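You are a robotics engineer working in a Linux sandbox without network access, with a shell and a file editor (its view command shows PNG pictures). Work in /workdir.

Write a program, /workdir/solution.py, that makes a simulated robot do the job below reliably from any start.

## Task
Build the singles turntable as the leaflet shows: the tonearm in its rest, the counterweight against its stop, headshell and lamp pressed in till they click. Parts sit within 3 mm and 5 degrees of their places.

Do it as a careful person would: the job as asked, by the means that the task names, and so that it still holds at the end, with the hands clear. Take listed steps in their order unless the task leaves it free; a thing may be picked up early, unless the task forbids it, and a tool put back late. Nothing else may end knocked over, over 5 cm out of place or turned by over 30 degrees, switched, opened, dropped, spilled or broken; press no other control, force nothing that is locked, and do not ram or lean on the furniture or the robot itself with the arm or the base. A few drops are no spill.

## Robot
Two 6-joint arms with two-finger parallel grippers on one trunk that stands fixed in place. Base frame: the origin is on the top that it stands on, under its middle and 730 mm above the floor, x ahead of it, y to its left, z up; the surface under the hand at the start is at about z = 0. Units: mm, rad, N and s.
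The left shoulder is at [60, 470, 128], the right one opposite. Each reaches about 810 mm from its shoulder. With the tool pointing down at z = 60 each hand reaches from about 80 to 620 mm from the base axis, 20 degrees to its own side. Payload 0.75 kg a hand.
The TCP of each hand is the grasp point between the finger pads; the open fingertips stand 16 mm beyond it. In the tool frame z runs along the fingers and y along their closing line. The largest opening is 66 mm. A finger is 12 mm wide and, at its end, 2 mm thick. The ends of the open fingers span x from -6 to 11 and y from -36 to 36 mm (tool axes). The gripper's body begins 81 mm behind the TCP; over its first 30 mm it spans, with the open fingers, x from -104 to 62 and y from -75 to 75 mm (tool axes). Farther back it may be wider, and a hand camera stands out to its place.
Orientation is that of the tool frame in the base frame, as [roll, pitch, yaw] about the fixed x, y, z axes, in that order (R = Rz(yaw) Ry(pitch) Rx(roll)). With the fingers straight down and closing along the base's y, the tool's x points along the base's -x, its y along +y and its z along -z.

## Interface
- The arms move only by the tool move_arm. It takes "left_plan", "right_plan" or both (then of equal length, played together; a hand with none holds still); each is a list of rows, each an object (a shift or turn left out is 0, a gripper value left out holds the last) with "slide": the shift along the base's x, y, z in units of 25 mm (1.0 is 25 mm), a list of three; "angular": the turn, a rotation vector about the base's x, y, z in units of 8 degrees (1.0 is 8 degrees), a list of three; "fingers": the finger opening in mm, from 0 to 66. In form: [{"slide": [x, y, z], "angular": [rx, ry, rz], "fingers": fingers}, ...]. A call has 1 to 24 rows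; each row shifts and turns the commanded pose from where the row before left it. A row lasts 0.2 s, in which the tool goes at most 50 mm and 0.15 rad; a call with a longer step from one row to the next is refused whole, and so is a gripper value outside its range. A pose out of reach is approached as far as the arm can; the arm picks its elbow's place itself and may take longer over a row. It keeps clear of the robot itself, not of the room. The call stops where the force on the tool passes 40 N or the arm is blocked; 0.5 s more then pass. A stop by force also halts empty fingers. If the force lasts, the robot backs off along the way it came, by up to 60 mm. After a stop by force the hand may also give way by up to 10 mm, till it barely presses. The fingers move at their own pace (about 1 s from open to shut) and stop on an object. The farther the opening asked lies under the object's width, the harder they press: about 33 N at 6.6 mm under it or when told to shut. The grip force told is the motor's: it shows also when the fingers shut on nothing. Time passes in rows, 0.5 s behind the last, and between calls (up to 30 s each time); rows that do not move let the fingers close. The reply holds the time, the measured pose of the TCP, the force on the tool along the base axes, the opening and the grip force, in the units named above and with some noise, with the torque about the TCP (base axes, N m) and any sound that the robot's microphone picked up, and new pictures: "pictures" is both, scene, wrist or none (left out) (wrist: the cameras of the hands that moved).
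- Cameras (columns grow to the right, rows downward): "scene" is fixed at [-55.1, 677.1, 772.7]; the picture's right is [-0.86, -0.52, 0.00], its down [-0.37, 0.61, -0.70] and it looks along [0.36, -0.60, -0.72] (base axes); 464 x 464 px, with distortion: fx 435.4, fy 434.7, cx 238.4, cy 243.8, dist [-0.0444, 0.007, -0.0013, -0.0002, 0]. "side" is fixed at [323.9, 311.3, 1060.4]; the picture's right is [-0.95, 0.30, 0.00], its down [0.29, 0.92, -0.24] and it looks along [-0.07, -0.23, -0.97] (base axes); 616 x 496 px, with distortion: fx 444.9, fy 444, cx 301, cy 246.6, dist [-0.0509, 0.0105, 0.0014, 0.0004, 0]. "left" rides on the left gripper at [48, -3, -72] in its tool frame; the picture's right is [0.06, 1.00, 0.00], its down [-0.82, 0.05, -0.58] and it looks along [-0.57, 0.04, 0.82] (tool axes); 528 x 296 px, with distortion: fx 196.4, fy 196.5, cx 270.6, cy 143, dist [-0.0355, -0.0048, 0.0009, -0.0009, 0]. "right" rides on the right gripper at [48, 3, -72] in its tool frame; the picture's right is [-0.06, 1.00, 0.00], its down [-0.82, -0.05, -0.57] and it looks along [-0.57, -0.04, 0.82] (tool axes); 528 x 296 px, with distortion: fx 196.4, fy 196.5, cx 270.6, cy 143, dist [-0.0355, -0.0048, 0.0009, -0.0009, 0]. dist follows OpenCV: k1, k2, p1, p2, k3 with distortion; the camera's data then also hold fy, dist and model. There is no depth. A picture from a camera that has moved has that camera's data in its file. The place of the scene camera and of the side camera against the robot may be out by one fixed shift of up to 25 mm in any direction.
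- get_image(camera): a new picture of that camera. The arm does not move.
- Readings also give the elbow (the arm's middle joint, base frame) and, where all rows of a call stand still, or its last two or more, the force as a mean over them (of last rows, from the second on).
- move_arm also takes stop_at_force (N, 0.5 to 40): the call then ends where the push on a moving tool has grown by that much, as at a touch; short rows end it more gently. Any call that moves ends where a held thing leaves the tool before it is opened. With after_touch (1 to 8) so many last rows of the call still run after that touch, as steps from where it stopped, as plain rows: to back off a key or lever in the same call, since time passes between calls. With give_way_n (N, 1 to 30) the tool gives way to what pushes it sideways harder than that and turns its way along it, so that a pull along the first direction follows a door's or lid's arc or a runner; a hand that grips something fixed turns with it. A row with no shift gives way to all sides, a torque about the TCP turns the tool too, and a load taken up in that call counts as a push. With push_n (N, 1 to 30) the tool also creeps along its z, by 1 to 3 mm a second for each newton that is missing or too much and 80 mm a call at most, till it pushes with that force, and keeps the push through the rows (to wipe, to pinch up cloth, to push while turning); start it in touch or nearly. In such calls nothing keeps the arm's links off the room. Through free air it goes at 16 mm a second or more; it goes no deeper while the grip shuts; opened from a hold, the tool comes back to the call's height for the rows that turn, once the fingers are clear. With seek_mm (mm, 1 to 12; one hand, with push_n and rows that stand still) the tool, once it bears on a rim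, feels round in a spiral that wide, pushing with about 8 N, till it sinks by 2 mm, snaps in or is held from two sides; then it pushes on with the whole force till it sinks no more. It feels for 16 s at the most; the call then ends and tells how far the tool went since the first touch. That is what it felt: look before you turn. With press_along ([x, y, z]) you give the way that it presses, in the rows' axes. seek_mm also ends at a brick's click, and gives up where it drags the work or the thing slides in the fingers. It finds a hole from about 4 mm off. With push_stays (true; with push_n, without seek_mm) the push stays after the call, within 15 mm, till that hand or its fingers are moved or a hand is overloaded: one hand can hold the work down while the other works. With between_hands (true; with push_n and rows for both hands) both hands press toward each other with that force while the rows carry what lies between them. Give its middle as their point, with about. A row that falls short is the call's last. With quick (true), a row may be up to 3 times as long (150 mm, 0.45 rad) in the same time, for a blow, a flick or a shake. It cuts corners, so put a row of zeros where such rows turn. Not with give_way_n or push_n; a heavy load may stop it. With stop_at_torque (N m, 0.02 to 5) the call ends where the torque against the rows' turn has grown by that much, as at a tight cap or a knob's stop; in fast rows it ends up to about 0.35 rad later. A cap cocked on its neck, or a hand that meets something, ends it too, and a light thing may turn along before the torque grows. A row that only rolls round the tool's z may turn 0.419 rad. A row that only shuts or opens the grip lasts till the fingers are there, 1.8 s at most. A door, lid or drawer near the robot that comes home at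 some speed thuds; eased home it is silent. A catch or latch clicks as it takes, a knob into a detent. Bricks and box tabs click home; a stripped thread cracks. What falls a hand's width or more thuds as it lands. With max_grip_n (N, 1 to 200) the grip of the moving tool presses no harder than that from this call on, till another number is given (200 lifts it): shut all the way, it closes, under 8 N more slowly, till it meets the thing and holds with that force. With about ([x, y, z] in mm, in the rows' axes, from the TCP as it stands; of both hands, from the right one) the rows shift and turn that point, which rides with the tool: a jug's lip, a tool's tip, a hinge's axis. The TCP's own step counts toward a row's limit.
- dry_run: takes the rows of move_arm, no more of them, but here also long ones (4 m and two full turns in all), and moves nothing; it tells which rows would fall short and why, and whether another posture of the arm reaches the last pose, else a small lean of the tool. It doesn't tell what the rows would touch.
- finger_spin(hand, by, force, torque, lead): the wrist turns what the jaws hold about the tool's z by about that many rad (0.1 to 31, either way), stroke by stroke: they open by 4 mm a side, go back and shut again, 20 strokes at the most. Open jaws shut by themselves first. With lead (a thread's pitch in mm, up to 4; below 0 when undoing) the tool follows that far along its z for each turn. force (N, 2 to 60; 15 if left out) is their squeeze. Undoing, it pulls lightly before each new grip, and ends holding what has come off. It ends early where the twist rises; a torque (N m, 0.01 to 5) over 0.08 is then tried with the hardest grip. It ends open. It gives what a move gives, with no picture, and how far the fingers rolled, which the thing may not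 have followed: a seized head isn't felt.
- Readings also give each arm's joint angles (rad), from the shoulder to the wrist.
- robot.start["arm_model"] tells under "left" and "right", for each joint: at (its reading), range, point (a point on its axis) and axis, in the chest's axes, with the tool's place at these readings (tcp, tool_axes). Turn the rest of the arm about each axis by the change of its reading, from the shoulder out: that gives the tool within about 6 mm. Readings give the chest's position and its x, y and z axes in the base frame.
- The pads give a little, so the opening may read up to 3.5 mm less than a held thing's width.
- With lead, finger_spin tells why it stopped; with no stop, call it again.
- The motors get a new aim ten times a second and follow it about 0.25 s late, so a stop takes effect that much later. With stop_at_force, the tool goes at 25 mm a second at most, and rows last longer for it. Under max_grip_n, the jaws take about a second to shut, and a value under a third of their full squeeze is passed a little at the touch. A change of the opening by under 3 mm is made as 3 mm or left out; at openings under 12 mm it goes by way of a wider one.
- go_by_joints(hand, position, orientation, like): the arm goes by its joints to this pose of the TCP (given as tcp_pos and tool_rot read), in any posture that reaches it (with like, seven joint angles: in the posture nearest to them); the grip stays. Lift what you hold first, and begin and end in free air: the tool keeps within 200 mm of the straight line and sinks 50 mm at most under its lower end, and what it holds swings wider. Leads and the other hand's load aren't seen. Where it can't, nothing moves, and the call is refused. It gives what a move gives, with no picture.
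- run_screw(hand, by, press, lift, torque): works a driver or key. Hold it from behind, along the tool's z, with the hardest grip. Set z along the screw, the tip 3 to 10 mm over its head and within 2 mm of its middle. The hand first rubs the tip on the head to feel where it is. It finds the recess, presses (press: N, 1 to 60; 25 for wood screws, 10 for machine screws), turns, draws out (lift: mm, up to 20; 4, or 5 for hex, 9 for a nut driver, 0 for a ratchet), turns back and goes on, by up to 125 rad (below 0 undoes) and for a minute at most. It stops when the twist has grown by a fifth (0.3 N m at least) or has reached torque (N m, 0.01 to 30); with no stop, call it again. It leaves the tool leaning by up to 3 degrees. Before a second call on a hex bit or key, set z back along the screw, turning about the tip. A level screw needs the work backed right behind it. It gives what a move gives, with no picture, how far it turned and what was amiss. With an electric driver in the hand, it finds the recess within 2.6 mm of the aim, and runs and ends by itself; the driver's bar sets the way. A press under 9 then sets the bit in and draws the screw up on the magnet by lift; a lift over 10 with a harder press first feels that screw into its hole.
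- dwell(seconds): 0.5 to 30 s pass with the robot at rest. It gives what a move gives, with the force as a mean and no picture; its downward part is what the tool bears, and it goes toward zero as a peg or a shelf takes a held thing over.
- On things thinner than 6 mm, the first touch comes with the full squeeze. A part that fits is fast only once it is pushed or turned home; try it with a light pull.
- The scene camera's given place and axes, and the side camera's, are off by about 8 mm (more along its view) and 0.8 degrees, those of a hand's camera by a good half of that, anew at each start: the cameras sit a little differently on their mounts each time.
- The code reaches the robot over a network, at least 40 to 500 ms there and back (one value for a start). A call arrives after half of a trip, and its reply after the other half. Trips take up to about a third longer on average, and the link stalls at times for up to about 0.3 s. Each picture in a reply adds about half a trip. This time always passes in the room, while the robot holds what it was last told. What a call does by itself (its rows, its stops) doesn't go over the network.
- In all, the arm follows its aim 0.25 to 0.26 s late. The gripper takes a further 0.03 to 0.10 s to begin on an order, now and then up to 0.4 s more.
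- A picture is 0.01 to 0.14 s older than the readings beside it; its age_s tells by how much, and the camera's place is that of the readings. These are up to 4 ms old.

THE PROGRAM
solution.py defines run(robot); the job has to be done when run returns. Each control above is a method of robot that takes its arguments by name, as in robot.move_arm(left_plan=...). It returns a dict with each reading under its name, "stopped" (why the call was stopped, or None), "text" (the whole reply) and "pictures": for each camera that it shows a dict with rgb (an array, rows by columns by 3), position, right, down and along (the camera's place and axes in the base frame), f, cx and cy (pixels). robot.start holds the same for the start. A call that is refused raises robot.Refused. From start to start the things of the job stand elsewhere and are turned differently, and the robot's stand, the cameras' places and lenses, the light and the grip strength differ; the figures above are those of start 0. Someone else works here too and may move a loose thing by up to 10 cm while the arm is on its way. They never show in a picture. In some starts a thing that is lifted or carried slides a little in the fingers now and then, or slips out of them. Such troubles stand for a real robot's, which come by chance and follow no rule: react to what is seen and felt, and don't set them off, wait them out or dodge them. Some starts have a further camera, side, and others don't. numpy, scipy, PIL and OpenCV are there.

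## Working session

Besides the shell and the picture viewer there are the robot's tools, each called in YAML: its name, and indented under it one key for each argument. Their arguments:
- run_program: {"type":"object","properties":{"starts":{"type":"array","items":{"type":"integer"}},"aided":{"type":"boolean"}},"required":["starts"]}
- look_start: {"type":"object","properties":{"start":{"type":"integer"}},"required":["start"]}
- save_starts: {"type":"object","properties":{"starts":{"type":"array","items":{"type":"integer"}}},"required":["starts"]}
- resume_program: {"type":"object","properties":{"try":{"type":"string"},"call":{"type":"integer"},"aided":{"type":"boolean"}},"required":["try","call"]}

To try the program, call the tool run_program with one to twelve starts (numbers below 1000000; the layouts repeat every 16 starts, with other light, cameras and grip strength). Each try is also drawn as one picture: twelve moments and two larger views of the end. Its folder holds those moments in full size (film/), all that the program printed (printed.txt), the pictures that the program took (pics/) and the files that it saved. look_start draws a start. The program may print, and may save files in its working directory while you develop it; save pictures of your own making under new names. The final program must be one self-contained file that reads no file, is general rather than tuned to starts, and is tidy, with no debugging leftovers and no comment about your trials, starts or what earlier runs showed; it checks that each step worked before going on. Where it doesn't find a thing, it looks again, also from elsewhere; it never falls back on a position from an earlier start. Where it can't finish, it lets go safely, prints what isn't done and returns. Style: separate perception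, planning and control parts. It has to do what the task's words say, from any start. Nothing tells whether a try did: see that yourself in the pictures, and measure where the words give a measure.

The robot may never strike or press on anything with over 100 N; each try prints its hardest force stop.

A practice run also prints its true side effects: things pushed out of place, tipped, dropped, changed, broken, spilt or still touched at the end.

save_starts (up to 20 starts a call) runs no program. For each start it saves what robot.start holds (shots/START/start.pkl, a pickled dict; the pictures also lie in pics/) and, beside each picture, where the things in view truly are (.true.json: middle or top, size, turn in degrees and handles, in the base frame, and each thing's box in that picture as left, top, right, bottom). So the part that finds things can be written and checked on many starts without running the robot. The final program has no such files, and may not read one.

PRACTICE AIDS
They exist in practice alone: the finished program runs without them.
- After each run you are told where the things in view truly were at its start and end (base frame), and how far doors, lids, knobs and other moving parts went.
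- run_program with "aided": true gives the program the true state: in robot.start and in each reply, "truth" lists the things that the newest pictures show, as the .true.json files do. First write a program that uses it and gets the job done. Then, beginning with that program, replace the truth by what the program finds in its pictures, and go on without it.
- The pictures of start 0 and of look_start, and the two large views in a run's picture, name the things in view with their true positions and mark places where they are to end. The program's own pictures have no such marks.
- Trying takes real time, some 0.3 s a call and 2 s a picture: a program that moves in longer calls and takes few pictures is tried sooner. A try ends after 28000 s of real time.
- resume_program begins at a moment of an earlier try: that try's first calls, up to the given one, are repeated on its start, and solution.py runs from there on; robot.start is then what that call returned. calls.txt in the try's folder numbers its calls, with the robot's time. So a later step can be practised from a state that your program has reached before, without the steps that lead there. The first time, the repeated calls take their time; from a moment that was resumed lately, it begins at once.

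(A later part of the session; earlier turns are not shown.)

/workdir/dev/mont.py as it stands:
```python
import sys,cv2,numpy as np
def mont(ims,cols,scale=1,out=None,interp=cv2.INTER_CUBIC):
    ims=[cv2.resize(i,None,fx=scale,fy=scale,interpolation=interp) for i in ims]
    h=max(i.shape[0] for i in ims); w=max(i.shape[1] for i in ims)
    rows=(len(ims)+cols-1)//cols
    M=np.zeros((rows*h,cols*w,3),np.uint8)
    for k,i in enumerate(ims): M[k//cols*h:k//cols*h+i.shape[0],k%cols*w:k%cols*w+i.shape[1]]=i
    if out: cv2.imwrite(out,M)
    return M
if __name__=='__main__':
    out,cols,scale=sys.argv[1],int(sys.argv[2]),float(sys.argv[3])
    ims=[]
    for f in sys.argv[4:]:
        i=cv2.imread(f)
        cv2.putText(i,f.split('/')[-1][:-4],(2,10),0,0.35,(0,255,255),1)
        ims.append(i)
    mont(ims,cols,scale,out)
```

```bash
cd /workdir; cat src/40_find.py src/50_plan.py
```

```text
RANDOM = np.random.default_rng(1)
WORK_AREA = np.array([[-40, -640], [760, 640]])
SIGHT = 420
UPRIGHT = ("plinth", "board", "leaflet")


class Evidence:
    """What a view shows beyond the things that are known: for each material, its log odds at each pixel."""

    def __init__(self, world, view, without=()):
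        self.picture, self.camera = view.picture, world.camera(view)
        things = list(world.scene(view, without).values())
        measure_cast(self.picture, things, self.camera)
        shape = self.picture.rgb.shape[:2]
        rays = self.picture.all_rays @ self.camera.R.T
        hits = cast(things, self.camera.t, rays)
        places = self.camera.t + rays * hits.distance[:, None]
        within = np.all((places[:, :2] > WORK_AREA[0]) & (places[:, :2] < WORK_AREA[1]), 1)
        material = np.where(within, hits.material, UNKNOWN).reshape(shape).astype(np.uint8)
        self.rays, self.places = rays.reshape(*shape, 3), places.reshape(*shape, 3)
        self.depth = cv2.erode(hits.distance.reshape(shape).astype(np.float32), np.ones((3, 3)))
        self.tones = self.picture.tones(self.picture.smooth)
        near = np.ones((5, 5), np.uint8)
        murky = (cv2.dilate(material, near) != cv2.erode(material, near)) | (material >= PAPER)
        chances = np.array([np.exp(likeness(self.tones, m) + TONE_PEAK[m]) for m in range(UNKNOWN + 1)])
        otherwise = np.exp(self._expected(material)) + 0.04 * chances.sum(0)
        self.odds = np.log(chances / otherwise + 0.1).astype(np.float32)
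        self.odds[:, murky] = np.minimum(self.odds[:, murky], 0)

    def _expected(self, material):
        """The log likelihood of each pixel if it shows what is known; large surfaces are held to their own shade."""
        broad = likeness(self.tones, material)
        expected = broad + TONE_PEAK[material]
        for surface in (TABLE, WOOD, TEAL, MAT):
            own = material == surface
            weights = own * np.exp(broad / 3)
            for _ in range(2):
                sums = cv2.boxFilter(np.dstack([self.tones * weights[..., None], weights]), -1, (31, 31))
                shade = (sums[..., :3] + 0.02 * TONE_MEAN[surface]) / (sums[..., 3:] + 0.02)
                miss = (self.tones - shade) @ TONE_WHITENING[surface].T
                miss[..., 0] *= np.where(miss[..., 0] < 0, 0.7, 2.0)
                local = -4 * np.log1p((miss ** 2).sum(-1) / 5)
                weights = own * np.exp((broad + local) / 3)
            expected[own] = local[own] + TONE_PEAK[surface]
        return expected

    def rate(self, shape, Rs, ts, blur):
        """About the summed log odds of the pixels that the shape would cover, for many poses at once."""
        score = np.zeros(len(ts))
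        centres = self.camera.inv(ts + Rs @ shape.centre)
        margin = -shape.reach * self.picture.focal[0] / np.maximum(centres[:, 2:], 30)
        shown = np.flatnonzero((centres[:, 2] > 30) & (np.linalg.norm(centres, axis=1) < SIGHT + shape.reach)
                               & self.picture.holds(self.picture.project(centres), margin))
        if not len(shown):
            return score
        spots, seen = shape.spots
        Rs, ts = (self.camera.R.T @ Rs[shown]).astype(np.float32), self.camera.inv(ts[shown]).astype(np.float32)
        points = spots[:, :3].astype(np.float32) @ Rs.transpose(0, 2, 1) + ts[:, None]
        eyes = -np.einsum("nij,ni->nj", Rs, ts)
        distance = np.linalg.norm(points, axis=-1)
        facing = (eyes @ spots[:, 3:6].T - (spots[:, :3] * spots[:, 3:6]).sum(1)).clip(0)
        area = spots[0, 7] * facing * self.picture.focal[0] ** 2 / np.maximum(points[..., 2], 30) ** 3
        area *= seen[((eyes - shape.centre) @ shape.SIDES.T).argmax(1)] & (points[..., 2] > 30)
        pixels = self.picture.project(points).astype(np.float32)
        area *= cv2.remap(self.depth, pixels, None, cv2.INTER_NEAREST) > distance - 8
        for material in np.unique(spots[:, 6]).astype(int):
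            own = spots[:, 6] == material
            odds = cv2.dilate(self.odds[material], np.ones((3, 3))) if blur > 1.2 else self.odds[material]
            odds = cv2.GaussianBlur(odds, (0, 0), blur)
            values = cv2.remap(odds, np.ascontiguousarray(pixels[:, own]), None, cv2.INTER_LINEAR)
            score[shown] += (values * area[:, own]).sum(1)
        return score

    def judge(self, shape, pose, camera):
        """The summed log odds of the pixels that the shape covers, seen from camera, and how many they are."""
        pose = self.camera @ camera.inv @ pose
        offset = pose(shape.centre) - self.camera.t
        near = self.rays @ offset > np.sqrt(max(offset @ offset - shape.reach ** 2, 0))
        hits = cast([(shape.solids, pose)], self.camera.t, self.rays[near].astype(float))
        shown = (hits.owner == 0) & (hits.distance < self.depth[near] + 4) & ~np.isin(hits.material, NONDESCRIPT)
        odds = self.odds[:, near][hits.material[shown], shown]
        return np.array([odds.sum(), len(odds)], float)

    def propose(self, shape, Rs):
        """For each rotation a place that lays a spot of the shape on a likely pixel, about as if it rested there."""
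        spots = shape.spots[0]
        picked = spots[RANDOM.integers(len(spots), size=len(Rs))]
        ts = np.full((len(Rs), 3), np.nan)
        lowest = (Rs[:, 2] @ spots[:, :3].T).min(1)
        for material in np.unique(picked[:, 6]).astype(int):
            own = np.flatnonzero(picked[:, 6] == material)
            chance = cv2.GaussianBlur(self.odds[material], (0, 0), 1.2).clip(0).ravel().astype(float) ** 2
            if chance.sum() > 1:
                pixels = RANDOM.choice(len(chance), len(own), p=chance / chance.sum())
                rays, behind = self.rays.reshape(-1, 3)[pixels], self.places.reshape(-1, 3)[pixels]
                offsets = np.einsum("nij,nj->ni", Rs[own], picked[own, :3])
                floor = np.where(RANDOM.random(len(own)) < 0.6, behind[:, 2], RANDOM.choice([0, 16, DECK], len(own)))
                way = (floor + offsets[:, 2] - lowest[own] - self.camera.t[2]) / np.minimum(rays[:, 2], -0.1)
                ts[own] = self.camera.t + rays * way[:, None] - offsets
        return ts


def random_rotations(count, upright):
    """Any heading; unless upright, half of them lie on one of the thing's six sides and half are anyhow."""
    yaws = Rotation.from_rotvec(RANDOM.uniform(0, 2 * np.pi, (count, 1)) * Z).as_matrix()
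    if upright:
        return yaws
    sides = np.array([swing(side, Z) for side in (Z, Z, -Z, X, -X, Y, -Y)])
    anyhow = Rotation.from_quat(RANDOM.normal(size=(count, 4))).as_matrix()
    return np.where(RANDOM.random((count, 1, 1)) < 0.5, yaws @ sides[RANDOM.integers(7, size=count)], anyhow)


def distinct(shape, Rs, ts, scores, count, apart):
    """The indices of the best poses that differ from each other by so many mm at the thing's ends."""
    probes = shape.centre + shape.reach * (np.array([Z, -Z]) if shape.is_round else np.array([X, -X, Y]))
    marks = (probes @ Rs.transpose(0, 2, 1) + ts[:, None]).reshape(len(ts), -1) / np.sqrt(len(probes))
    left, chosen = np.argsort(-scores), []
    while len(left) and len(chosen) < count:
        chosen.append(left[0])
        left = left[np.linalg.norm(marks[left] - marks[left[0]], axis=1) > apart]
    return np.array(chosen)


def climb(shape, evidence, Rs, ts, upright=False, count=4):
    """From many guesses, the few poses at which the shape explains the evidence best, the best first."""
    def rate(Rs, ts, blur):
        return sum(each.rate(shape, Rs, ts, blur) for each in evidence)

    freedom = np.array([1, 1, 0, 0, 0, 1] if upright else [1] * 6)
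    size = np.sqrt(shape.reach / 30)
    scores = rate(Rs, ts, 2.0)
    for keep, children, stride, blur in ((80, 16, 5, 2), (50, 24, 3.5, 1.5), (30, 30, 2.5, 1), (20, 40, 1.6, 1),
                                         (12, 50, 1.1, 0.7), (10, 50, 0.7, 0.7)):
        best = distinct(shape, Rs, ts, scores, keep, 6 * size)
        Rs, ts = np.repeat(Rs[best], children, 0), np.repeat(ts[best], children, 0)
        steps = RANDOM.normal(size=(len(ts), 6)) * freedom * stride * size * RANDOM.uniform(0.3, 1.2, (len(ts), 1))
        steps[::children] = 0
        centres = ts + Rs @ shape.centre + steps[:, :3]
        Rs = Rotation.from_rotvec(1.6 * steps[:, 3:] / shape.reach).as_matrix() @ Rs
        ts = centres - Rs @ shape.centre
        scores = rate(Rs, ts, blur)
        best = np.arange(0, len(ts), children) + scores.reshape(-1, children).argmax(1)
        Rs, ts, scores = Rs[best], ts[best], scores[best]
    return [Pose(Rs[i], ts[i]) for i in distinct(shape, Rs, ts, scores, count, 10 * size)]


def guesses(shape, evidence, upright=False, near=None, within=np.inf, count=4):
    """Likely poses of a thing that rests somewhere in view."""
    Rs = random_rotations(len(evidence) * (12000 // len(evidence)), upright)
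    ts = np.vstack([each.propose(shape, share) for each, share in zip(evidence, np.split(Rs, len(evidence)))])
    if upright:
        ts[:, 2] *= 0
    centres = (ts + Rs @ shape.centre)[:, :2]
    good = np.all((centres > WORK_AREA[0]) & (centres < WORK_AREA[1]), 1)
    if near is not None:
        good &= np.linalg.norm(centres - near[:2], axis=1) < within
    good = np.flatnonzero(good)
    good = RANDOM.permutation(good)[:4000]
    return climb(shape, evidence, Rs[good], ts[good], upright, count) if len(good) else []


@dataclass
class Sighting:
    """A pose of a thing, with the estimate that holds it and how well the views bear it out."""
    world: World
    support: Support
    odds: float
    pixels: float
    merit: float

    @property
    def sound(self):
        return self.support.share > 0.4 and self.odds > 0.1 * self.pixels > 0


def weigh(world, name, pose, views, evidence, rounds):
    """Try a pose of a thing that stands free: fit it to the views in a copy of the world, and rate the result."""
    world, shape = world.copy(), SHAPES[name]
    world.put(name, pose, spread((15, 15, 0.05), (0.02, 0.02, 5)) if name in UPRIGHT else spread(4, 12))
    support = world.fit(views, [name], rounds)[name]
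    pose = world.mean[name]
    odds, pixels = sum(each.judge(shape, pose, world.camera(view)) for each, view in zip(evidence, views))
    gap = min([height_over_table(shape, pose)]
              + [gap_between((shape, pose), other) for other in world.standing([name]).values()])
    merit = odds / 25 + support.count * (support.share - 0.4) - min(max(abs(gap) - 1, 0) ** 2, 40)
    return Sighting(world, support, odds, pixels, merit)


def flipped(name, pose):
    middle = Pose(t=BULK[name] * Z)
    return pose @ middle @ Pose(turn(X, 180)) @ middle.inv


def sight(world, name, views, near=None, within=np.inf, rounds=NEAR):
    """The likely poses of a thing that stands free somewhere in the views, the likeliest first."""
    evidence = [Evidence(world, view, [name]) for view in views]
    shape = STOCKED_BOARD if name == "board" else SHAPES[name]
    poses = guesses(shape, evidence, name in UPRIGHT, near, within)
    if name == "platter":
        poses = poses[:2] + guesses(shape, evidence, True, near, within, count=2)
    if name in world.parent:
        poses.append(world.pose(name))
    found = [weigh(world, name, pose, views, evidence, rounds) for pose in poses]
    for _ in range(2 if found and name in BULK else 0):
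        best = max(found, key=lambda each: each.merit).world.pose(name)
        level = Pose(swing(best.R[:, 2], np.sign(best.R[2, 2]) * Z))
        middle = Pose(t=best(BULK[name] * Z))
        for pose in (flipped(name, best), middle @ level @ middle.inv @ best):
            found.append(weigh(world, name, pose, views, evidence, rounds))
    return sorted(found, key=lambda each: -each.merit)
# ======================================================================================
# Planning
# ======================================================================================

class Unable(Exception):
    """A step cannot be done as things stand."""


WIDEST = 66.0
PAD = 2.2
STANDOFF = 55


def spins(step):
    return [Pose(turn(Z, angle)) for angle in range(0, 360, step)]


def pointing(compass, tilt):
    """The tool's axes when it points down, leaning by tilt toward a compass direction that its camera faces."""
    return turn(Z, compass) @ turn(Y, 180 - tilt)


def backed(tool, distance):
    return tool @ Pose(t=-distance * Z)


@dataclass(eq=False)
class Grip:
    """A way to hold a part: its pose in the tool's frame, the spot between the pads and its width there."""
    held: Pose
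    spot: np.ndarray
    width: float
    cost: float = 0.0


def grips(middle, across, width, cost=0.0, rolls=(0,)):
    """The grips from all sides that close along a line through a part, from deep ones to those at the very tips."""
    found = []
    for lean, roll, depth in itertools.product(range(0, 360, 10), rolls, (4, 8, 11, 13)):
        R, spot = swing(Y, across) @ turn(Y, lean) @ turn(Z, roll), np.array([PAD, 0, depth])
        found.append(Grip(Pose(R, middle - R @ spot).inv, spot, width, cost + (depth - 4) ** 2 / 40))
    return found


@dataclass
class Part:
    """What the job needs to know of a part. Its seat, and the way that it goes on, are in its mate's frame."""
    grips: list
    alike: list         # the turns that leave it as it was
    mate: str
    seat: Pose
    way: np.ndarray
    depth: float        # how far before its seat it first meets its mate
    seated_alike: list = None
    clicks: bool = False

    def seats(self, mate):
        return [mate @ self.seat @ turn_ for turn_ in self.seated_alike or self.alike]


BOTH_WAYS = (0, 180)
PARTS = {
    "hub": Part(grips(35.5 * Z, Y, 50) + grips(58 * Z, Y, 6.6, 8), spins(15),
                "plinth", Pose(t=BEARING - 23.6 * Z), -Z, 28),
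    "platter": Part(grips(20 * Z, X + Y, 40.3), spins(90), "hub", Pose(t=31.1 * Z), -Z, 36, spins(15)),
    "adapter": Part(grips(5.5 * Z, Y, 37) + grips(7.5 * Z, Y, 37, 1.5), spins(15), "hub", Pose(t=56.4 * Z), -Z, 20.8),
    "tonearm": Part(grips(22 * Z, Y, 25.8, rolls=BOTH_WAYS), [Pose()], "plinth", Pose(t=PIVOT + 26 * Z), -Z, 20.9),
    "weight": Part(grips(ORIGIN, Y, 31.5), spins(15) + [spin @ Pose(turn(X, 180)) for spin in spins(15)],
                   "tonearm", Pose(turn(Y, 90), TUBE + 30 * X), -X, 29.1),
    "headshell": Part(grips(np.array([-28, 0, -3]), Y, 18.8, rolls=BOTH_WAYS), [Pose()],
                      "tonearm", Pose(t=TUBE - 120.8 * X), X, 10.4, clicks=True),
    "lamp": Part(grips(26 * Z, Y, 14) + grips(31 * Z, Y, 14, 0.5) + grips(20 * Z, Y, 14, 0.5), spins(15),
                 "plinth", Pose(t=SOCKET + 0.7 * Z), -Z, 11.4, clicks=True)}


def as_it_rests(name, pose):
    """A loose part's pose, trued up where it stands or lies about level; a round one gets a level y axis."""
    shape, axis = SHAPES[name], pose.R[:, 2]
    rests = [Z, -Z] + ([unit(axis * [1, 1, 0])] if shape.is_round and abs(axis[2]) < 0.5 else [])
    R = next((swing(axis, rest) for rest in rests if degrees_between(axis, rest) < 6), np.eye(3)) @ pose.R
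    if shape.is_round:
        R = swing(Z, R[:, 2]) @ turn(Z, bearing(R[:, 2]) if abs(R[2, 2]) < 0.999 else 0)
    return Pose(R, pose(shape.centre) - R @ shape.centre)


@dataclass
class Stance:
    """A hand at a part, to take it or to leave it."""
    hand: str
    grip: Grip
    tool: Pose
    opening: float
    cost: float


def home(world, hand):
    """The angles at which an arm waits, out of the other's way."""
    linkage = world.linkages[hand]
    return linkage.solve(Pose(pointing(0, 0), linkage.base.t + [230, 0, 110]))


class Planner:
    """Finds clear poses and ways for one hand among the things, with the other arm at home or as given."""

    def __init__(self, world, hand, other=None):
        self.world, self.hand, self.linkage = world, hand, world.linkages[hand]
        other = other or Posture(home(world, OTHER[hand]), WIDEST)
        tool = world.tool(OTHER[hand], other.angles)
        self.things = world.standing()
        self.robot = [(MAST, Pose()), (GRIPPER, tool), *finger_parts(tool, other.gap),
                      *arm_parts(world.linkages[OTHER[hand]], other.angles)]

    def clearance(self, angles, opening, load=None, without=(), enough=15.0):
        """How near the arm and its load, given as (shape, pose in the tool), come to anything."""
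        tool = self.world.tool(self.hand, angles)
        foot, upper, fore = arm_parts(self.linkage, angles)
        near = [thing for name, thing in self.things.items() if name not in without] + self.robot + [foot]
        moving = [(part, 0) for part in finger_parts(tool, opening)] + [((GRIPPER, tool), 5), (fore, 10)]
        if load:
            moving.append(((load[0], tool @ load[1]), 0))
        least = min([height_over_table(*part) - margin for part, margin in moving]
                    + [enough, gap_between((GRIPPER, tool), upper, enough)])
        for (part, margin), thing in itertools.product(moving, near):
            if least > -3:
                least = min(least, gap_between(part, thing, least + margin) - margin)
        return least

    def reach(self, tool):
        """The angles for a pose of the tool and how awkward they are, or None."""
        angles = self.world.angles_for(self.hand, tool)
        room = self.linkage.room(angles)
        if room < 0.04:
            return None
        stretch = max(1.1 - angles[2] + self.linkage.crank, 0)
        return angles, (max(0.35 - room, 0) / 0.15) ** 2 + (stretch / 0.4) ** 2 + (angles[3] / 1.2) ** 2 + (angles[5] / 4) ** 2

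    # ---- stances

    def stance(self, name, grip, poses, away, like=None, under=np.inf):
        """The best stance at a part in any of some like poses; away is how the part moves there or from there."""
        tools = [pose @ grip.held.inv for pose in poses]
        best = None
        for cost, tool in sorted(((lean_cost(tool, like), tool) for tool in tools), key=lambda pair: pair[0]):
            if cost >= under:
                break
            reached = self.reach(tool)
            if not reached or cost + reached[1] >= under:
                continue
            for spare, extra in ((18, 0), (9, 1.5)):
                opening = min(grip.width + spare, WIDEST)
                total = cost + reached[1] + extra
                total += self._crowding(name, grip, tool, opening, away) if total < under else np.inf
                if total < under:
                    best, under = Stance(self.hand, grip, tool, opening, total), total
        return best

    def _crowding(self, name, grip, tool, opening, away):
        """The cost of how near the hand comes to other things at a stance, and on its ways there and back."""
        if min(gap_between(part, (SHAPES[name], tool @ grip.held), 4)
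               for part in finger_parts(tool, opening) + [(GRIPPER, tool)]) < 2:
            return np.inf
        checks = [(tool, opening, 0.6), (tool, grip.width, 0.6), (backed(tool, 5), opening, 2),
                  (backed(tool, 20), opening, 3), (backed(tool, STANDOFF), opening, 4),
                  (tool.moved(away / 3), grip.width, 1.5), (tool.moved(away), grip.width, 3)]
        cost = 0
        for pose, gap, least in checks:
            reached = self.reach(pose)
            clear = self.clearance(reached[0], gap, without=[name], enough=least + 4) if reached else -1
            if clear < least:
                return np.inf
            cost = max(cost, 4 * (1 - (clear - least) / 4) ** 2)
        return cost

    def taking(self, name, grip, like=None, under=np.inf):
        pose = as_it_rests(name, self.world.pose(name))
        return self.stance(name, grip, [pose @ turn_ for turn_ in PARTS[name].alike], 45 * Z, like, under)

    def leaving(self, name, grip, like=None, under=np.inf):
        part, mate = PARTS[name], self.world.pose(PARTS[name].mate)
        return self.stance(name, grip, part.seats(mate), -(part.depth + 15) * mate.R @ part.way, like, under)

    # ---- ways

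    def route(self, start, goal, opening, load=None):
        """The postures to pass from start to goal through free air, as low as is safe."""
        ends = [self.clearance(angles, opening, load) for angles in (start, goal)]
        best, best_spare = None, -np.inf
        for height in (0, 110, 140, 180, 230, 290, 350):
            stops = [start, self._raised(start, height), self._raised(goal, height), goal]
            way = np.vstack([np.linspace(a, b, 2 + int(self._distance(a, b) / 20)) for a, b in zip(stops, stops[1:])])
            spare = np.inf
            for angles in way:
                wanted = min(15, *(end - 1.5 + 0.2 * self._distance(angles, at) for end, at in zip(ends, (start, goal))))
                spare = min(spare, self.clearance(angles, opening, load) - wanted)
                if spare < min(best_spare, 0):
                    break
            if spare >= 0:
                return stops[1:]
            if spare > best_spare:
                best, best_spare = stops[1:], spare
        if best_spare < -8:
            raise Unable("no clear way for the arm")
        return best

    def _distance(self, a, b):
        return float(np.linalg.norm((a - b) * [450, 450, 400, 200, 200, 110]))

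    def _raised(self, angles, height):
        """The posture that has the tool at least this high, drawn toward the shoulder where the arm falls short."""
        tool = self.linkage.pose(angles)
        rise = max(height - tool.t[2], 0)
        for share in (0, 0.3, 0.6, 1):
            inward = unit((self.linkage.base.t - tool.t) * [1, 1, 0]) * share * rise
            raised = self.linkage.solve(tool.moved(rise * Z + inward), angles)
            if self.linkage.room(raised) > 0:
                return raised
        return angles

    def viewpoint(self, target, start, distance=70, earlier=(), without=()):
        """Angles from which the hand's camera sees a point well, and from another side than the earlier views."""
        options = []
        for compass, tilt, further in itertools.product(range(0, 360, 30), (-15, 0, 15, 30), (0, 40)):
            tool = backed(Pose(pointing(compass, tilt), target), distance + further)
            reached = self.reach(tool)
            if reached:
                eye = tool(self.world.mean[self.hand, "mount"].t)
                repeated = sum(max(1 - degrees_between(eye - target, other - target) / 45, 0) for other in earlier)
                cost = reached[1] + self._distance(start, reached[0]) / 200 + 8 * repeated + further / 15
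                options.append((cost + (tilt / 25) ** 2, reached[0], eye))
        things = [(shape.solids, pose) for name, (shape, pose) in self.things.items() if name not in without]
        spots = target + 10 * np.array([ORIGIN, X, -X, Y, -Y])
        best, under = None, np.inf
        for cost, angles, eye in sorted(options, key=lambda option: option[0]):
            if cost < under and self.clearance(angles, WIDEST) >= 15:
                free = cast(things, eye, unit(spots - eye)).distance > np.linalg.norm(spots - eye, axis=1) - 12
                cost += 10 * (1 - free.mean())
                if cost < under:
                    best, under = angles, cost
        return best, under


def lean_cost(tool, like=None):
    """A tool works best pointing down, and a stance that was chosen before is not given up for a trifle."""
    lean = np.degrees(np.arccos(np.clip(-tool.R[2, 2], -1, 1)))
    change = 0 if like is None else min(np.linalg.norm(tool.R - like.R) * 8, 3)
    return (lean / 22) ** 2 + change if lean < 80 else np.inf


def choose_grip(world, name, like=None):
    """The best stance to take a part such that the same hand can seat it, or None."""
    part = PARTS[name]
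    loose = [as_it_rests(name, world.pose(name)) @ turn_ for turn_ in part.alike]
    seats = part.seats(world.pose(part.mate))
    tool = like and like.tool

    def least(grip, poses, like=None):
        return min(lean_cost(pose @ grip.held.inv, like) for pose in poses)

    bounds = sorted(((grip.cost + least(grip, loose, tool) + least(grip, seats), grip) for grip in part.grips),
                    key=lambda pair: pair[0])
    planners = [Planner(world, hand) for hand in HANDS]
    best, under = None, 60.0
    for (bound, grip), planner in itertools.product(bounds, planners):
        extra = grip.cost + 3 * bool(like and like.hand != planner.hand)
        if bound < under:
            take = planner.taking(name, grip, tool, under - extra - least(grip, seats))
            leave = take and planner.leaving(name, grip, None, under - extra - take.cost)
            if leave:
                best, under = take, extra + take.cost + leave.cost
    return best


def nearest_tool(poses, held, like):
    """The tool's pose for that one of a part's like poses which needs the least turn from an earlier choice."""
    return min((pose @ held.inv for pose in poses), key=lambda tool: np.linalg.norm(tool.R - like.R))
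```

```bash
cd /workdir; cat src/60_control.py src/70_job.py; cat dev/trace.py dev/hooks.py dev/core.py
```

```text
# ======================================================================================
# Control
# ======================================================================================

class Arms:
    """Both arms. Their joints are soft and stick, so each arm's aim is kept apart from where the arm has got to."""

    JUMPS = np.array([1.5, 4, 3, 4, 4, 3]) / 1000     # by about this much a joint misses when it is moved a little

    def __init__(self, robot):
        self.robot, start = robot, robot.start
        chest = Pose(np.transpose(start["chest axes"]), start["chest position"])
        self.linkages = {hand: Linkage(start["arm_model"][hand], chest) for hand in HANDS}
        self._read(start)
        self.aims = {hand: self.angles(hand) for hand in HANDS}

    def _read(self, reply):
        self.reply, self.postures, self.told = reply, {}, {}
        for hand, linkage in self.linkages.items():
            self.told[hand] = Pose(Rotation.from_euler("xyz", reply[f"{hand}_tool_rot"]).as_matrix(),
                                   reply[f"{hand}_tcp_pos"])
            rough = linkage.angles(reply[f"{hand}_joint angles"])
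            fine = linkage.solve(self.told[hand], rough)
            angles = fine if fine is not None and np.abs(fine - rough).max() < 0.05 else rough
            self.postures[hand] = Posture(angles, reply[f"{hand}_finger_gap"])

    def angles(self, hand):
        return self.postures[hand].angles

    def gap(self, hand):
        return self.postures[hand].gap

    def view(self, hand):
        return View(hand, Picture(self.robot.get_image(camera=hand)["pictures"][hand]), self.postures)

    def band(self, hand, angles):
        """How far each joint trails its aim."""
        linkage = self.linkages[hand]
        radius = np.hypot(*(linkage.pose(angles).t - linkage.base.t)[:2])
        return np.array([3, 0.05 * radius, 7, 4.5, 6.5, 3.5]) / 1000

    def _call(self, hand, rows, **options):
        """Play rows, and tell why they stopped early, if they did."""
        for first in range(0, len(rows), 24):
            self._read(self.robot.move_arm(**{f"{hand}_plan": rows[first:first + 24]}, **options))
            if self.reply["stopped"]:
                self.aims[hand] = self.angles(hand)
                return self.reply["stopped"]
        return None

    def _play(self, hand, aims, ways, stride=30, **options):
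        """Lead an arm's aim through some postures, joint by joint in step; ways tells how each joint moves last."""
        linkage, rows = self.linkages[hand], []
        for start, end in zip([self.aims[hand]] + aims, aims):
            for count in itertools.count(1):
                poses = [linkage.pose(angles) for angles in np.linspace(start, end, count + 1)]
                steps = np.array([a.step_to(b) for a, b in zip(poses, poses[1:])])
                if np.linalg.norm(steps.reshape(-1, 2, 3) / [[stride], [stride / 260]], axis=2).max() < 1:
                    break
            rows += [{"slide": list(step[:3] / 25), "angular": list(np.degrees(step[3:]) / 8)} for step in steps]
        before, self.aims[hand] = self.angles(hand), aims[-1]
        stopped = self._call(hand, rows, **options)
        if not stopped:
            self._anchor(hand, before, ways)
        return stopped

    def _anchor(self, hand, before, ways):
        """Correct what is thought of the aim: a joint that slid trails it by its band, and no joint by more."""
        angles = self.angles(hand)
        band, slid = self.band(hand, angles), (ways != 0) & (np.abs(angles - before) > 0.004)
        middle, width = np.where(slid, ways * band, 0), np.where(slid, 0.7 * self.JUMPS, band)
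        self.aims[hand] = angles + np.clip(self.aims[hand] - angles, middle - width, middle + width)

    def follow(self, hand, stops, stride=30, **options):
        """Pass through some postures, leading each joint by as much as it trails."""
        last, lead, ways, aims = self.angles(hand), self.aims[hand] - self.angles(hand), np.zeros(6), []
        for stop in stops:
            moving = np.abs(stop - last) > 0.002
            if moving.any():
                ways = np.where(moving, np.sign(stop - last), ways)
                aims.append(stop + np.where(ways != 0, ways * self.band(hand, stop), lead))
                last = np.where(moving, stop, last)
        return self._play(hand, aims, ways, stride, **options) if aims else None

    def settle(self, hand, goal, point, weights, tolerance, tries=8):
        """Bring a point of the tool to where it is at the goal's angles, by the joints that do so most surely.

        The weights turn the point's shift and the tool's turn into the miss that counts. Returns that miss.
        """
        linkage, extra = self.linkages[hand], np.zeros(6)
        slopes = linkage.jacobian(goal)
        slopes[:3] -= skew(linkage.pose(goal).R @ point) @ slopes[3:]
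        slopes = weights @ slopes
        for _ in range(tries):
            before = self.angles(hand)
            miss = slopes @ (goal - before)
            if np.linalg.norm(miss) < tolerance:
                break
            step = self._surest_step(slopes, miss)
            if not step.any():
                break
            aim = np.where(step != 0, before + step + np.sign(step) * (self.band(hand, goal) + extra), self.aims[hand])
            if self._play(hand, [aim], np.sign(step)):
                break
            stuck = (step != 0) & (np.abs(self.angles(hand) - before) < 0.3 * np.abs(step))
            extra = np.where(stuck, extra + 0.6 * self.JUMPS, np.where(step != 0, 0, extra))
        return float(np.linalg.norm(slopes @ (goal - self.angles(hand))))

    def _surest_step(self, slopes, miss):
        best, least = np.zeros(6), miss @ miss
        for used in map(np.flatnonzero, itertools.product((0, 1), repeat=6)):
            if len(used):
                step = np.zeros(6)
                step[used] = np.linalg.lstsq(slopes[:, used], miss, rcond=None)[0]
                expected = ((miss - slopes @ step) ** 2).sum() + 0.3 * ((slopes * self.JUMPS)[:, used] ** 2).sum()
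                if expected < least:
                    best, least = step, expected
        return best

    def fingers(self, hand, opening):
        self._call(hand, [{"fingers": float(opening)}, {}])

    def seek(self, hand, way, force, width):
        self._call(hand, [{}], push_n=force, seek_mm=width, press_along=list(way))
        self.aims[hand] = self.angles(hand)
# ======================================================================================
# The job
# ======================================================================================

def miss_weights(way, along, leaning, twisting):
    """Weights that count a shift across a way in full, and the shift along it and the turns as given, per degree."""
    axial = np.outer(way, way)
    across = np.eye(3) - axial
    return block_diag(across + along * axial, np.degrees(leaning * across + twisting * axial))


class Job:
    def __init__(self, robot):
        self.arms = Arms(robot)
        mounts = {hand: self.arms.told[hand].inv @ Picture(robot.start["pictures"][hand]).told for hand in HANDS}
        self.world = World(self.arms.linkages, mounts)
        self.seated = []

    # ---- moving

    def tool(self, hand):
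        return self.world.tool(hand, self.arms.angles(hand))

    def load(self, hand):
        for name, parent in self.world.parent.items():
            if parent == hand:
                return SHAPES[name], self.world.mean[name]
        return None

    def angles_for(self, hand, tool):
        angles = self.world.angles_for(hand, tool, self.arms.angles(hand))
        if angles is None:
            raise Unable("a pose is out of reach")
        return angles

    def travel(self, hand, goal):
        """Take an arm through free air to a posture; an idle other arm first goes home."""
        arms, other = self.arms, OTHER[hand]
        if not self.load(other) and np.abs(arms.angles(other) - home(self.world, other)).max() > 0.1:
            self._travel(other, home(self.world, other))
        self._travel(hand, goal)

    def _travel(self, hand, goal):
        arms = self.arms
        planner = Planner(self.world, hand, arms.postures[OTHER[hand]])
        stops = planner.route(arms.angles(hand), goal, arms.gap(hand), self.load(hand))
        if arms.follow(hand, stops) or np.abs(arms.angles(hand) - goal).max() > 0.08:
            raise Unable(f"the {hand} arm was stopped on its way")

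    def slide(self, hand, tool, **options):
        """Move a hand in a straight line, and tell why it stopped early, if it did."""
        start = self.tool(hand)
        count = 1 + int(np.linalg.norm(tool.t - start.t) / 18)
        stops = [self.angles_for(hand, start.toward(tool, (step + 1) / count)) for step in range(count)]
        return self.arms.follow(hand, stops, 20, **options)

    def move(self, hand, tool):
        """Move a hand straight to a pose that is near, and else by a planned way."""
        step = self.tool(hand).step_to(tool)
        if np.linalg.norm(step[:3]) < STANDOFF and np.linalg.norm(step[3:]) < 0.15:
            if self.slide(hand, tool):
                raise Unable(f"the {hand} arm was stopped on its way")
        else:
            self.travel(hand, self.world.angles_for(hand, tool))

    def settle(self, hand, tool, point, weights, tolerance):
        return self.arms.settle(hand, self.angles_for(hand, tool), point, weights, tolerance)

    # ---- looking

    def look(self, hand, without=()):
        return observe(self.world, self.arms.view(hand), without)

    def sweep(self):
        """Pictures of the whole work area from above; one with the fingers half shut shows where each camera sits."""
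        views = []
        for hand, side in (("right", -1), ("left", 1)):
            for y, tilt, opening in ((540, 0, WIDEST), (380, 0, 25), (220, 0, WIDEST), (115, 15, WIDEST)):
                self.travel(hand, self.arms.linkages[hand].solve(Pose(pointing(-90 * side, tilt), (290, side * y, 260))))
                if abs(self.arms.gap(hand) - opening) > 5:
                    self.arms.fingers(hand, opening)
                views.append(self.arms.view(hand))
        return views

    def survey(self):
        world, views = self.world, self.sweep()
        for view in views:
            world.add_view(view)
        world.fit(views, OWN_FINGERS, FAR[1:])
        for name in ("plinth", "board", "leaflet", "platter", "hub", "adapter", "lamp"):
            found = sight(world, name, views, rounds=FAR if name in UPRIGHT else FAR[1:] if name == "platter" else NEAR)
            if found and found[0].sound:
                world.adopt(found[0].world)
            if name == "board":
                for part, cradle in CRADLES.items():
                    world.put(part, world.pose("board") @ cradle, spread(2, 2))
                world.fit(views, list(CRADLES))

    def look_around(self, target, without, count=2):
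        """Pictures of a spot from close by and from different sides."""
        views, hands = [], HANDS
        for _ in range(count):
            earlier = [self.world.camera(view).t for view in views]
            options = {hand: Planner(self.world, hand).viewpoint(target, self.arms.angles(hand), 70, earlier, without)
                       for hand in hands}
            hand = min(options, key=lambda hand: options[hand][1])
            if options[hand][0] is None:
                break
            self.travel(hand, options[hand][0])
            self.look(hand, without)
            views.append(self.world.views[-1])
            hands = [hand]
        return views

    def locate(self, name):
        world = self.world
        world.drop_views()
        if name not in world.parent:
            raise Unable(f"the {name} is not to be seen")
        centre = world.pose(name)(SHAPES[name].centre)
        found = sight(world, name, self.look_around(centre, [name]), centre, 60)
        if not found or not found[0].sound:
            raise Unable(f"the {name} is not to be seen")
        world.adopt(found[0].world)

    # ---- handling

    def take(self, name):
        world, arms = self.world, self.arms
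        stance = choose_grip(world, name)
        if not stance:
            raise Unable(f"the {name} lies where no hand can take it")
        hand, grip = stance.hand, stance.grip
        for standoff in (STANDOFF, 22):
            self.move(hand, backed(stance.tool, standoff))
            if abs(arms.gap(hand) - stance.opening) > 2:
                arms.fingers(hand, stance.opening)
            if self.look(hand)[name].denies:
                raise Unable(f"the {name} is no longer where it was")
            pose = as_it_rests(name, world.pose(name))
            stance.tool = nearest_tool([pose @ each for each in PARTS[name].alike], grip.held, stance.tool)
        self.slide(hand, stance.tool)
        self.settle(hand, stance.tool, grip.spot, miss_weights(stance.tool.R[:, 1], 0.6, 0.4, 0.4), 1.5)
        arms.fingers(hand, 0)
        off = self.tool(hand).inv(stance.tool(grip.spot)) - grip.spot
        world.drop_views()
        world.put(name, grip.held.moved(off * [1, 0, 1]), spread((1.5, 0.5, 1.5), (2, 4, 2)), hand)
        self.slide(hand, self.tool(hand).moved(45 * Z))
        self.look(hand)
        return stance

    def present(self, name, stance):
        world, part, hand = self.world, PARTS[name], stance.hand
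        stance = Planner(world, hand).leaving(name, stance.grip)
        for before, looks in ((15, True), (4, True), (2.5, False)):
            mate = world.pose(part.mate)
            way = mate.R @ part.way
            stance.tool = nearest_tool(part.seats(mate), world.mean[name], stance.tool)
            tool = stance.tool.moved(-(part.depth + before) * way)
            if looks:
                self.move(hand, tool)
                self.look(hand)
            else:
                self.settle(hand, tool, world.mean[name].t,
                            miss_weights(way, 0.3, 0.6, 0 if len(part.seats(mate)) > 1 else 1), 0.8)
        return stance, way

    def insert(self, name, stance, way):
        hand, part = stance.hand, PARTS[name]
        self.arms.seek(hand, way, 14 if part.clicks else 8, 4)
        left = (stance.tool.t - self.tool(hand).t) @ way
        if 2 < left < part.depth - 3:
            self.slide(hand, self.tool(hand).moved(left * way), stop_at_force=22)

    def leave(self, name, stance):
        world, hand = self.world, stance.hand
        pose = self.tool(hand) @ world.mean[name]
        seat = min(PARTS[name].seats(world.pose(PARTS[name].mate)), key=lambda seat: np.linalg.norm(seat.R - pose.R))
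        self.arms.fingers(hand, stance.opening)
        world.drop_views()
        world.put(name, world.pose("plinth").inv @ seat, spread(1.5, (1, 1, 5)), "plinth")
        self.slide(hand, backed(self.tool(hand), STANDOFF))
        self.look(hand)
        self.seated.append(name)

    def fit(self, name):
        self.locate(name)
        stance, way = self.present(name, self.take(name))
        self.insert(name, stance, way)
        self.leave(name, stance)

    def build(self):
        if not self.world.parent:
            self.survey()
        for name in PARTS:
            if name not in self.seated:
                self.fit(name)


def run(robot):
    Job(robot).build()
# dev harness: records calls, traces job steps, replays an earlier record before going live
import pickle as _pickle, traceback as _tb, time as _time, json as _json, os as _os
np.set_printoptions(precision=1,suppress=True,linewidth=220)
_TRUE={'spoked platter':'platter','spindle hub':'hub','tonearm':'tonearm','centre adapter':'adapter','counterweight':'weight','headshell':'headshell','stylus lamp':'lamp','turntable plinth':'plinth','parts board':'board','turntable leaflet':'leaflet'}
class Done(BaseException): pass
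class Rec:
    def __init__(s,robot,old=None):
        s.robot=robot; s.old=old or []; s.start=old[0][2] if old else robot.start; s.Refused=robot.Refused if robot else ValueError
        s.log=[('start',{},s.start)]; s.notes=[]; s.depth=0; s.t0=_time.time(); s.truth={}; s.snaps=[]
    def __getattr__(s,n):
        def g(**k):
            if len(s.log)<len(s.old):
                n0,k0,r=s.old[len(s.log)]
                if n0!=n or set(k0)!=set(k): raise Done(f'replay differs at {len(s.log)}: {n0} {set(k0)} / {n} {set(k)}')
            elif s.robot is None: raise Done('end of record')
            else:
                try: r=getattr(s.robot,n)(**k)
                except s.Refused as e: r=('refused',str(e))
            s.log.append((n,k,r))
            if isinstance(r,tuple): s.note('REFUSED',r[1][:200]); raise s.Refused(r[1])
            for t in r.get('truth') or []: s.truth[_TRUE.get(t['name'],t['name'])]=t
            lines=[l for l in r.get('text','').split('\n') if l and not l.startswith(('time_s','left_','right_','chest','truth','left joints','right joints','stopped in'))]
            if n!='get_image' and (lines or r.get('stopped')): s.note('>>',(r.get('stopped') or '').replace('; the commanded pose is now the measured one','').replace('stopped in ',''),' | '.join(lines)[:400])
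            return r
        return g
    def note(s,*a):
        line=f'{len(s.log)-1:4d} '+' '*s.depth+' '.join(str(x) for x in a); s.notes.append(line)
        if s.robot is None and _os.environ.get('V'): print(line,flush=True)
    def save(s):
        for n,k,r in s.log:
            if isinstance(r,dict):
                for p in r.get('pictures',{}).values(): p['rgb']=np.asarray(p['rgb'],np.uint8)
        _pickle.dump((s.log,s.notes),open('rec.pkl','wb')); open('notes.txt','w').write('\n'.join(s.notes)+'\n')
REC=None; JOB=None
def _short(v):
    if isinstance(v,Stance): return f"<{v.hand} w{v.grip.width:g} d{v.grip.spot[2]:g} lean{degrees_between(v.tool.R[:,2],-Z):.0f} op{v.opening:.0f} c{v.cost:.1f}>"
    if isinstance(v,(float,np.floating)): return f'{v:.2f}'
    if isinstance(v,tuple): return ' '.join(map(_short,v))
    if isinstance(v,(str,int,bool,np.bool_)): return str(v)
    if isinstance(v,dict) and v and isinstance(next(iter(v.values())),Support): return ' '.join(f'{k[:4]}{s.share*100:.0f}/{s.count:.0f}'+'!'*int(s.denies) for k,s in v.items() if s.count>8 and k not in OWN_FINGERS)
    if isinstance(v,list) and v and isinstance(v[0],Sighting): return ' '.join(f'[m{f.merit:.0f} s{f.support.share:.2f}/{f.support.count:.0f} o{f.odds/max(f.pixels,1):.1f}]' for f in v[:3])
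    return ''
def _where(name):
    W=JOB.world
    if name not in W.parent: return '-'
    P=JOB.tool(W.parent[name])@W.mean[name] if W.parent[name] in HANDS else W.pose(name); c=P(SHAPES[name].centre)
    out=f'{name} at {c} tilt {degrees_between(P.R[:,2],Z):.1f}'
    if name in REC.truth: t=REC.truth[name]; out+=f" true-est {np.array(t['centre'])-c} tilt {t['tilt']} yaw {t['yaw']}"
    return out
def _trace(owner,name,enter=False,after=None):
    f=owner[name] if isinstance(owner,dict) else getattr(owner,name,None)
    if f is None: return
    def g(*a,**k):
        label=name+' '+' '.join(x for x in a if isinstance(x,str)); t=_time.time()
        if enter: REC.note(label,f'({_time.time()-REC.t0:.0f}s)'); REC.depth+=1
        try: r=f(*a,**k)
        except Unable as e: REC.note('UNABLE',label,':',e); raise
        finally: REC.depth-=enter
        extra=after(a,r) if after else ''
        if not enter or _short(r) or extra: REC.note('='+label,_short(r),extra,f'{_time.time()-t:.0f}s' if _time.time()-t>5 and not enter else '')
        return r
    if isinstance(owner,dict): owner[name]=g
    else: setattr(owner,name,g)
def _held(a,r):
    W=JOB.world; n=[n for n,p in W.parent.items() if p==a[1]]
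    return '' if not n else f'| held {W.mean[n[0]].t} ax {W.mean[n[0]].R[:,2]*57.3} gap {JOB.arms.gap(a[1])} | '+_where(n[0])
def _off(a,r):
    name,st,way=a[1:4]; d=st.tool.inv; W=JOB.world; P=JOB.tool(st.hand)@W.mean[name]; Q=st.tool@W.mean[name]; s=Q.step_to(P)
    return f'off {s[:3]} {np.degrees(s[3:])} force {JOB.arms.reply[st.hand+"_ft_force"]} gap {JOB.arms.gap(st.hand)}'
import io as _io
class _P(_pickle.Pickler):
    def persistent_id(s,o): return o.__name__ if isinstance(o,type) and globals().get(o.__name__) is o and o.__module__==Pose.__module__ else 'REC' if o is REC else None
class _U(_pickle.Unpickler):
    def persistent_load(s,n): return globals()[n]
def snap(extra=None):
    if REC.robot is None: return
    for v in JOB.world.views: vars(v.picture).pop('all_rays',None)
    with open(f'snap{len(REC.log)-1}.pkl','wb') as f: _P(f).dump((vars(JOB),extra))
def _snapping(owner,name):
    f=getattr(owner,name)
    def g(*a,**k): snap((name,a[1:])); return f(*a,**k)
    setattr(owner,name,g)
exec(open('/workdir/dev/hooks.py').read())
_run=run
def run(robot,old=None,cfg=None):
    global REC
    cfg=cfg or (_json.load(open('/workdir/dev/cfg.json')) if robot else {})
    REC=Rec(robot,old); init=Job.__init__
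    def grab(s,r):
        global JOB; JOB=s
        if not cfg.get('resume'): return init(s,r)
        state,extra=_U(open(f"/workdir/runs/{cfg['resume']}/snap{cfg['call']}.pkl",'rb')).load(); vars(s).update(state)
        REC.log+=[('skipped',{},{})]*cfg['call']
        if cfg.get('exec'): exec(open('/workdir/dev/'+cfg['exec']).read(),globals()); experiment(s,*extra[1])
    Job.__init__=grab
    try: _run(REC)
    except Done as e: print(e)
    except Exception: REC.note(_tb.format_exc()[-900:]); print(_tb.format_exc().strip().split('\n')[-1])
    Job.__init__=init
    if robot: REC.save()
for _n in ('survey','fit'): _trace(Job,_n,True)
for _n in ('locate','take','leave'): _trace(Job,_n,True,lambda a,r:_where(a[1]))
_trace(Job,'present',True,lambda a,r:_off((0,a[1],*r),r)); _trace(Job,'insert',True,_off)
_trace(Job,'look',False,_held); _trace(Job,'settle'); _trace(globals(),'sight'); _trace(globals(),'choose_grip')
for _n in ('fit','insert'): _snapping(Job,_n)
import pickle,glob,sys,os,json,time
sys.path.insert(0,'/workdir/dev')
import build
from mont import mont
for _f,_t in build.parts(): exec(compile(_t,_f,'exec'))
np.set_printoptions(precision=2,suppress=True,linewidth=200)
def toolpose(r,h): return Pose(Rotation.from_euler('xyz',r[h+'_tool_rot']).as_matrix(),r[h+'_tcp_pos'])
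TRUE={'spoked platter':'platter','spindle hub':'hub','tonearm':'tonearm','centre adapter':'adapter','counterweight':'weight','headshell':'headshell','stylus lamp':'lamp','turntable plinth':'plinth','parts board':'board','turntable leaflet':'leaflet'}
def truth(start):
    out={}
    for f in glob.glob(f'/workdir/shots/{start%16}/pics/*.true.json'):
        for t in json.load(open(f))['things']: out[TRUE[t['name']]]=t
    return out
def draw(pic,things,cam,scale=2,crop=None,label=''):
    e=Edges(pic,things,cam,range(len(things)),3,2.5)
    im=cv2.resize(pic.rgb[:,:,::-1].astype(np.uint8),None,fx=scale,fy=scale,interpolation=cv2.INTER_CUBIC)
    for i,u in enumerate(e.pixel):
        cv2.circle(im,tuple(np.round((u+.5)*scale-.5).astype(int)),1 if scale>1.9 else 0,(255,0,255) if e.sides[i,0]!=e.sides[i,1] else (255,120,0),-1)
    if crop is not None:
        x,y,w,h=crop; x=int(np.clip(x-w/2,0,pic.size[0]-w)*scale); y=int(np.clip(y-h/2,0,pic.size[1]-h)*scale); im=im[y:y+int(h*scale),x:x+int(w*scale)].copy()
    cv2.putText(im,label,(2,12),0,0.45,(0,255,255))
    return im
def load_views(run,start):
    st=pickle.load(open(f'shots/{start%16}/start.pkl','rb')); L=pickle.load(open(f'runs/{run}/log.pkl','rb'))
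    K={h:Linkage(st['arm_model'][h],Pose(np.array(st['chest axes']).T,st['chest position'])) for h in HANDS}
    V=[]; M={h:[] for h in HANDS}
    for tag,r in L:
        for h in HANDS:
            if h in r['pictures']:
                pic=Picture(r['pictures'][h]); M[h].append(toolpose(r,h).inv@pic.told)
                v=View(h,pic,{g:Posture(K[g].solve(toolpose(r,g),K[g].angles(r[g+'_joint angles'])),r[g+'_finger_gap']) for g in HANDS}); v.tag=tag; V.append(v)
    return World(K,{h:(M[h][0] if M[h] else Pose()) for h in HANDS}),V
def show(W,views,out='pics/m.png',cols=3,scale=1,name=None,size=(130,110)):
    ims=[]
    for v in views:
        C=W.camera(v); crop=None if name is None else (*v.picture.project(C.inv(W.pose(name,v)(SHAPES[name].centre))),*size)
        ims.append(draw(v.picture,list(W.scene(v).values()),C,scale,crop,getattr(v,'tag','')[:22]))
    return mont(ims,cols,1,out) if out else ims
def load_rec(run):
    log,notes=pickle.load(open(f'runs/{run}/rec.pkl','rb')); return log,notes
def rec_views(run):
    log,_=load_rec(run); st=log[0][2]
    class R: start=st
    A=Arms(R); M={h:A.told[h].inv@Picture(st['pictures'][h]).told for h in HANDS}; V=[]
    for i,(n,k,r) in enumerate(log[1:],1):
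        if isinstance(r,tuple): continue
        if 'left_tcp_pos' in r: A._read(r)
        for h in HANDS:
            if h in r.get('pictures',{}): v=View(h,Picture(r['pictures'][h]),A.postures); v.tag=str(i); v.call=i; V.append(v)
    return World(A.linkages,M),V
```

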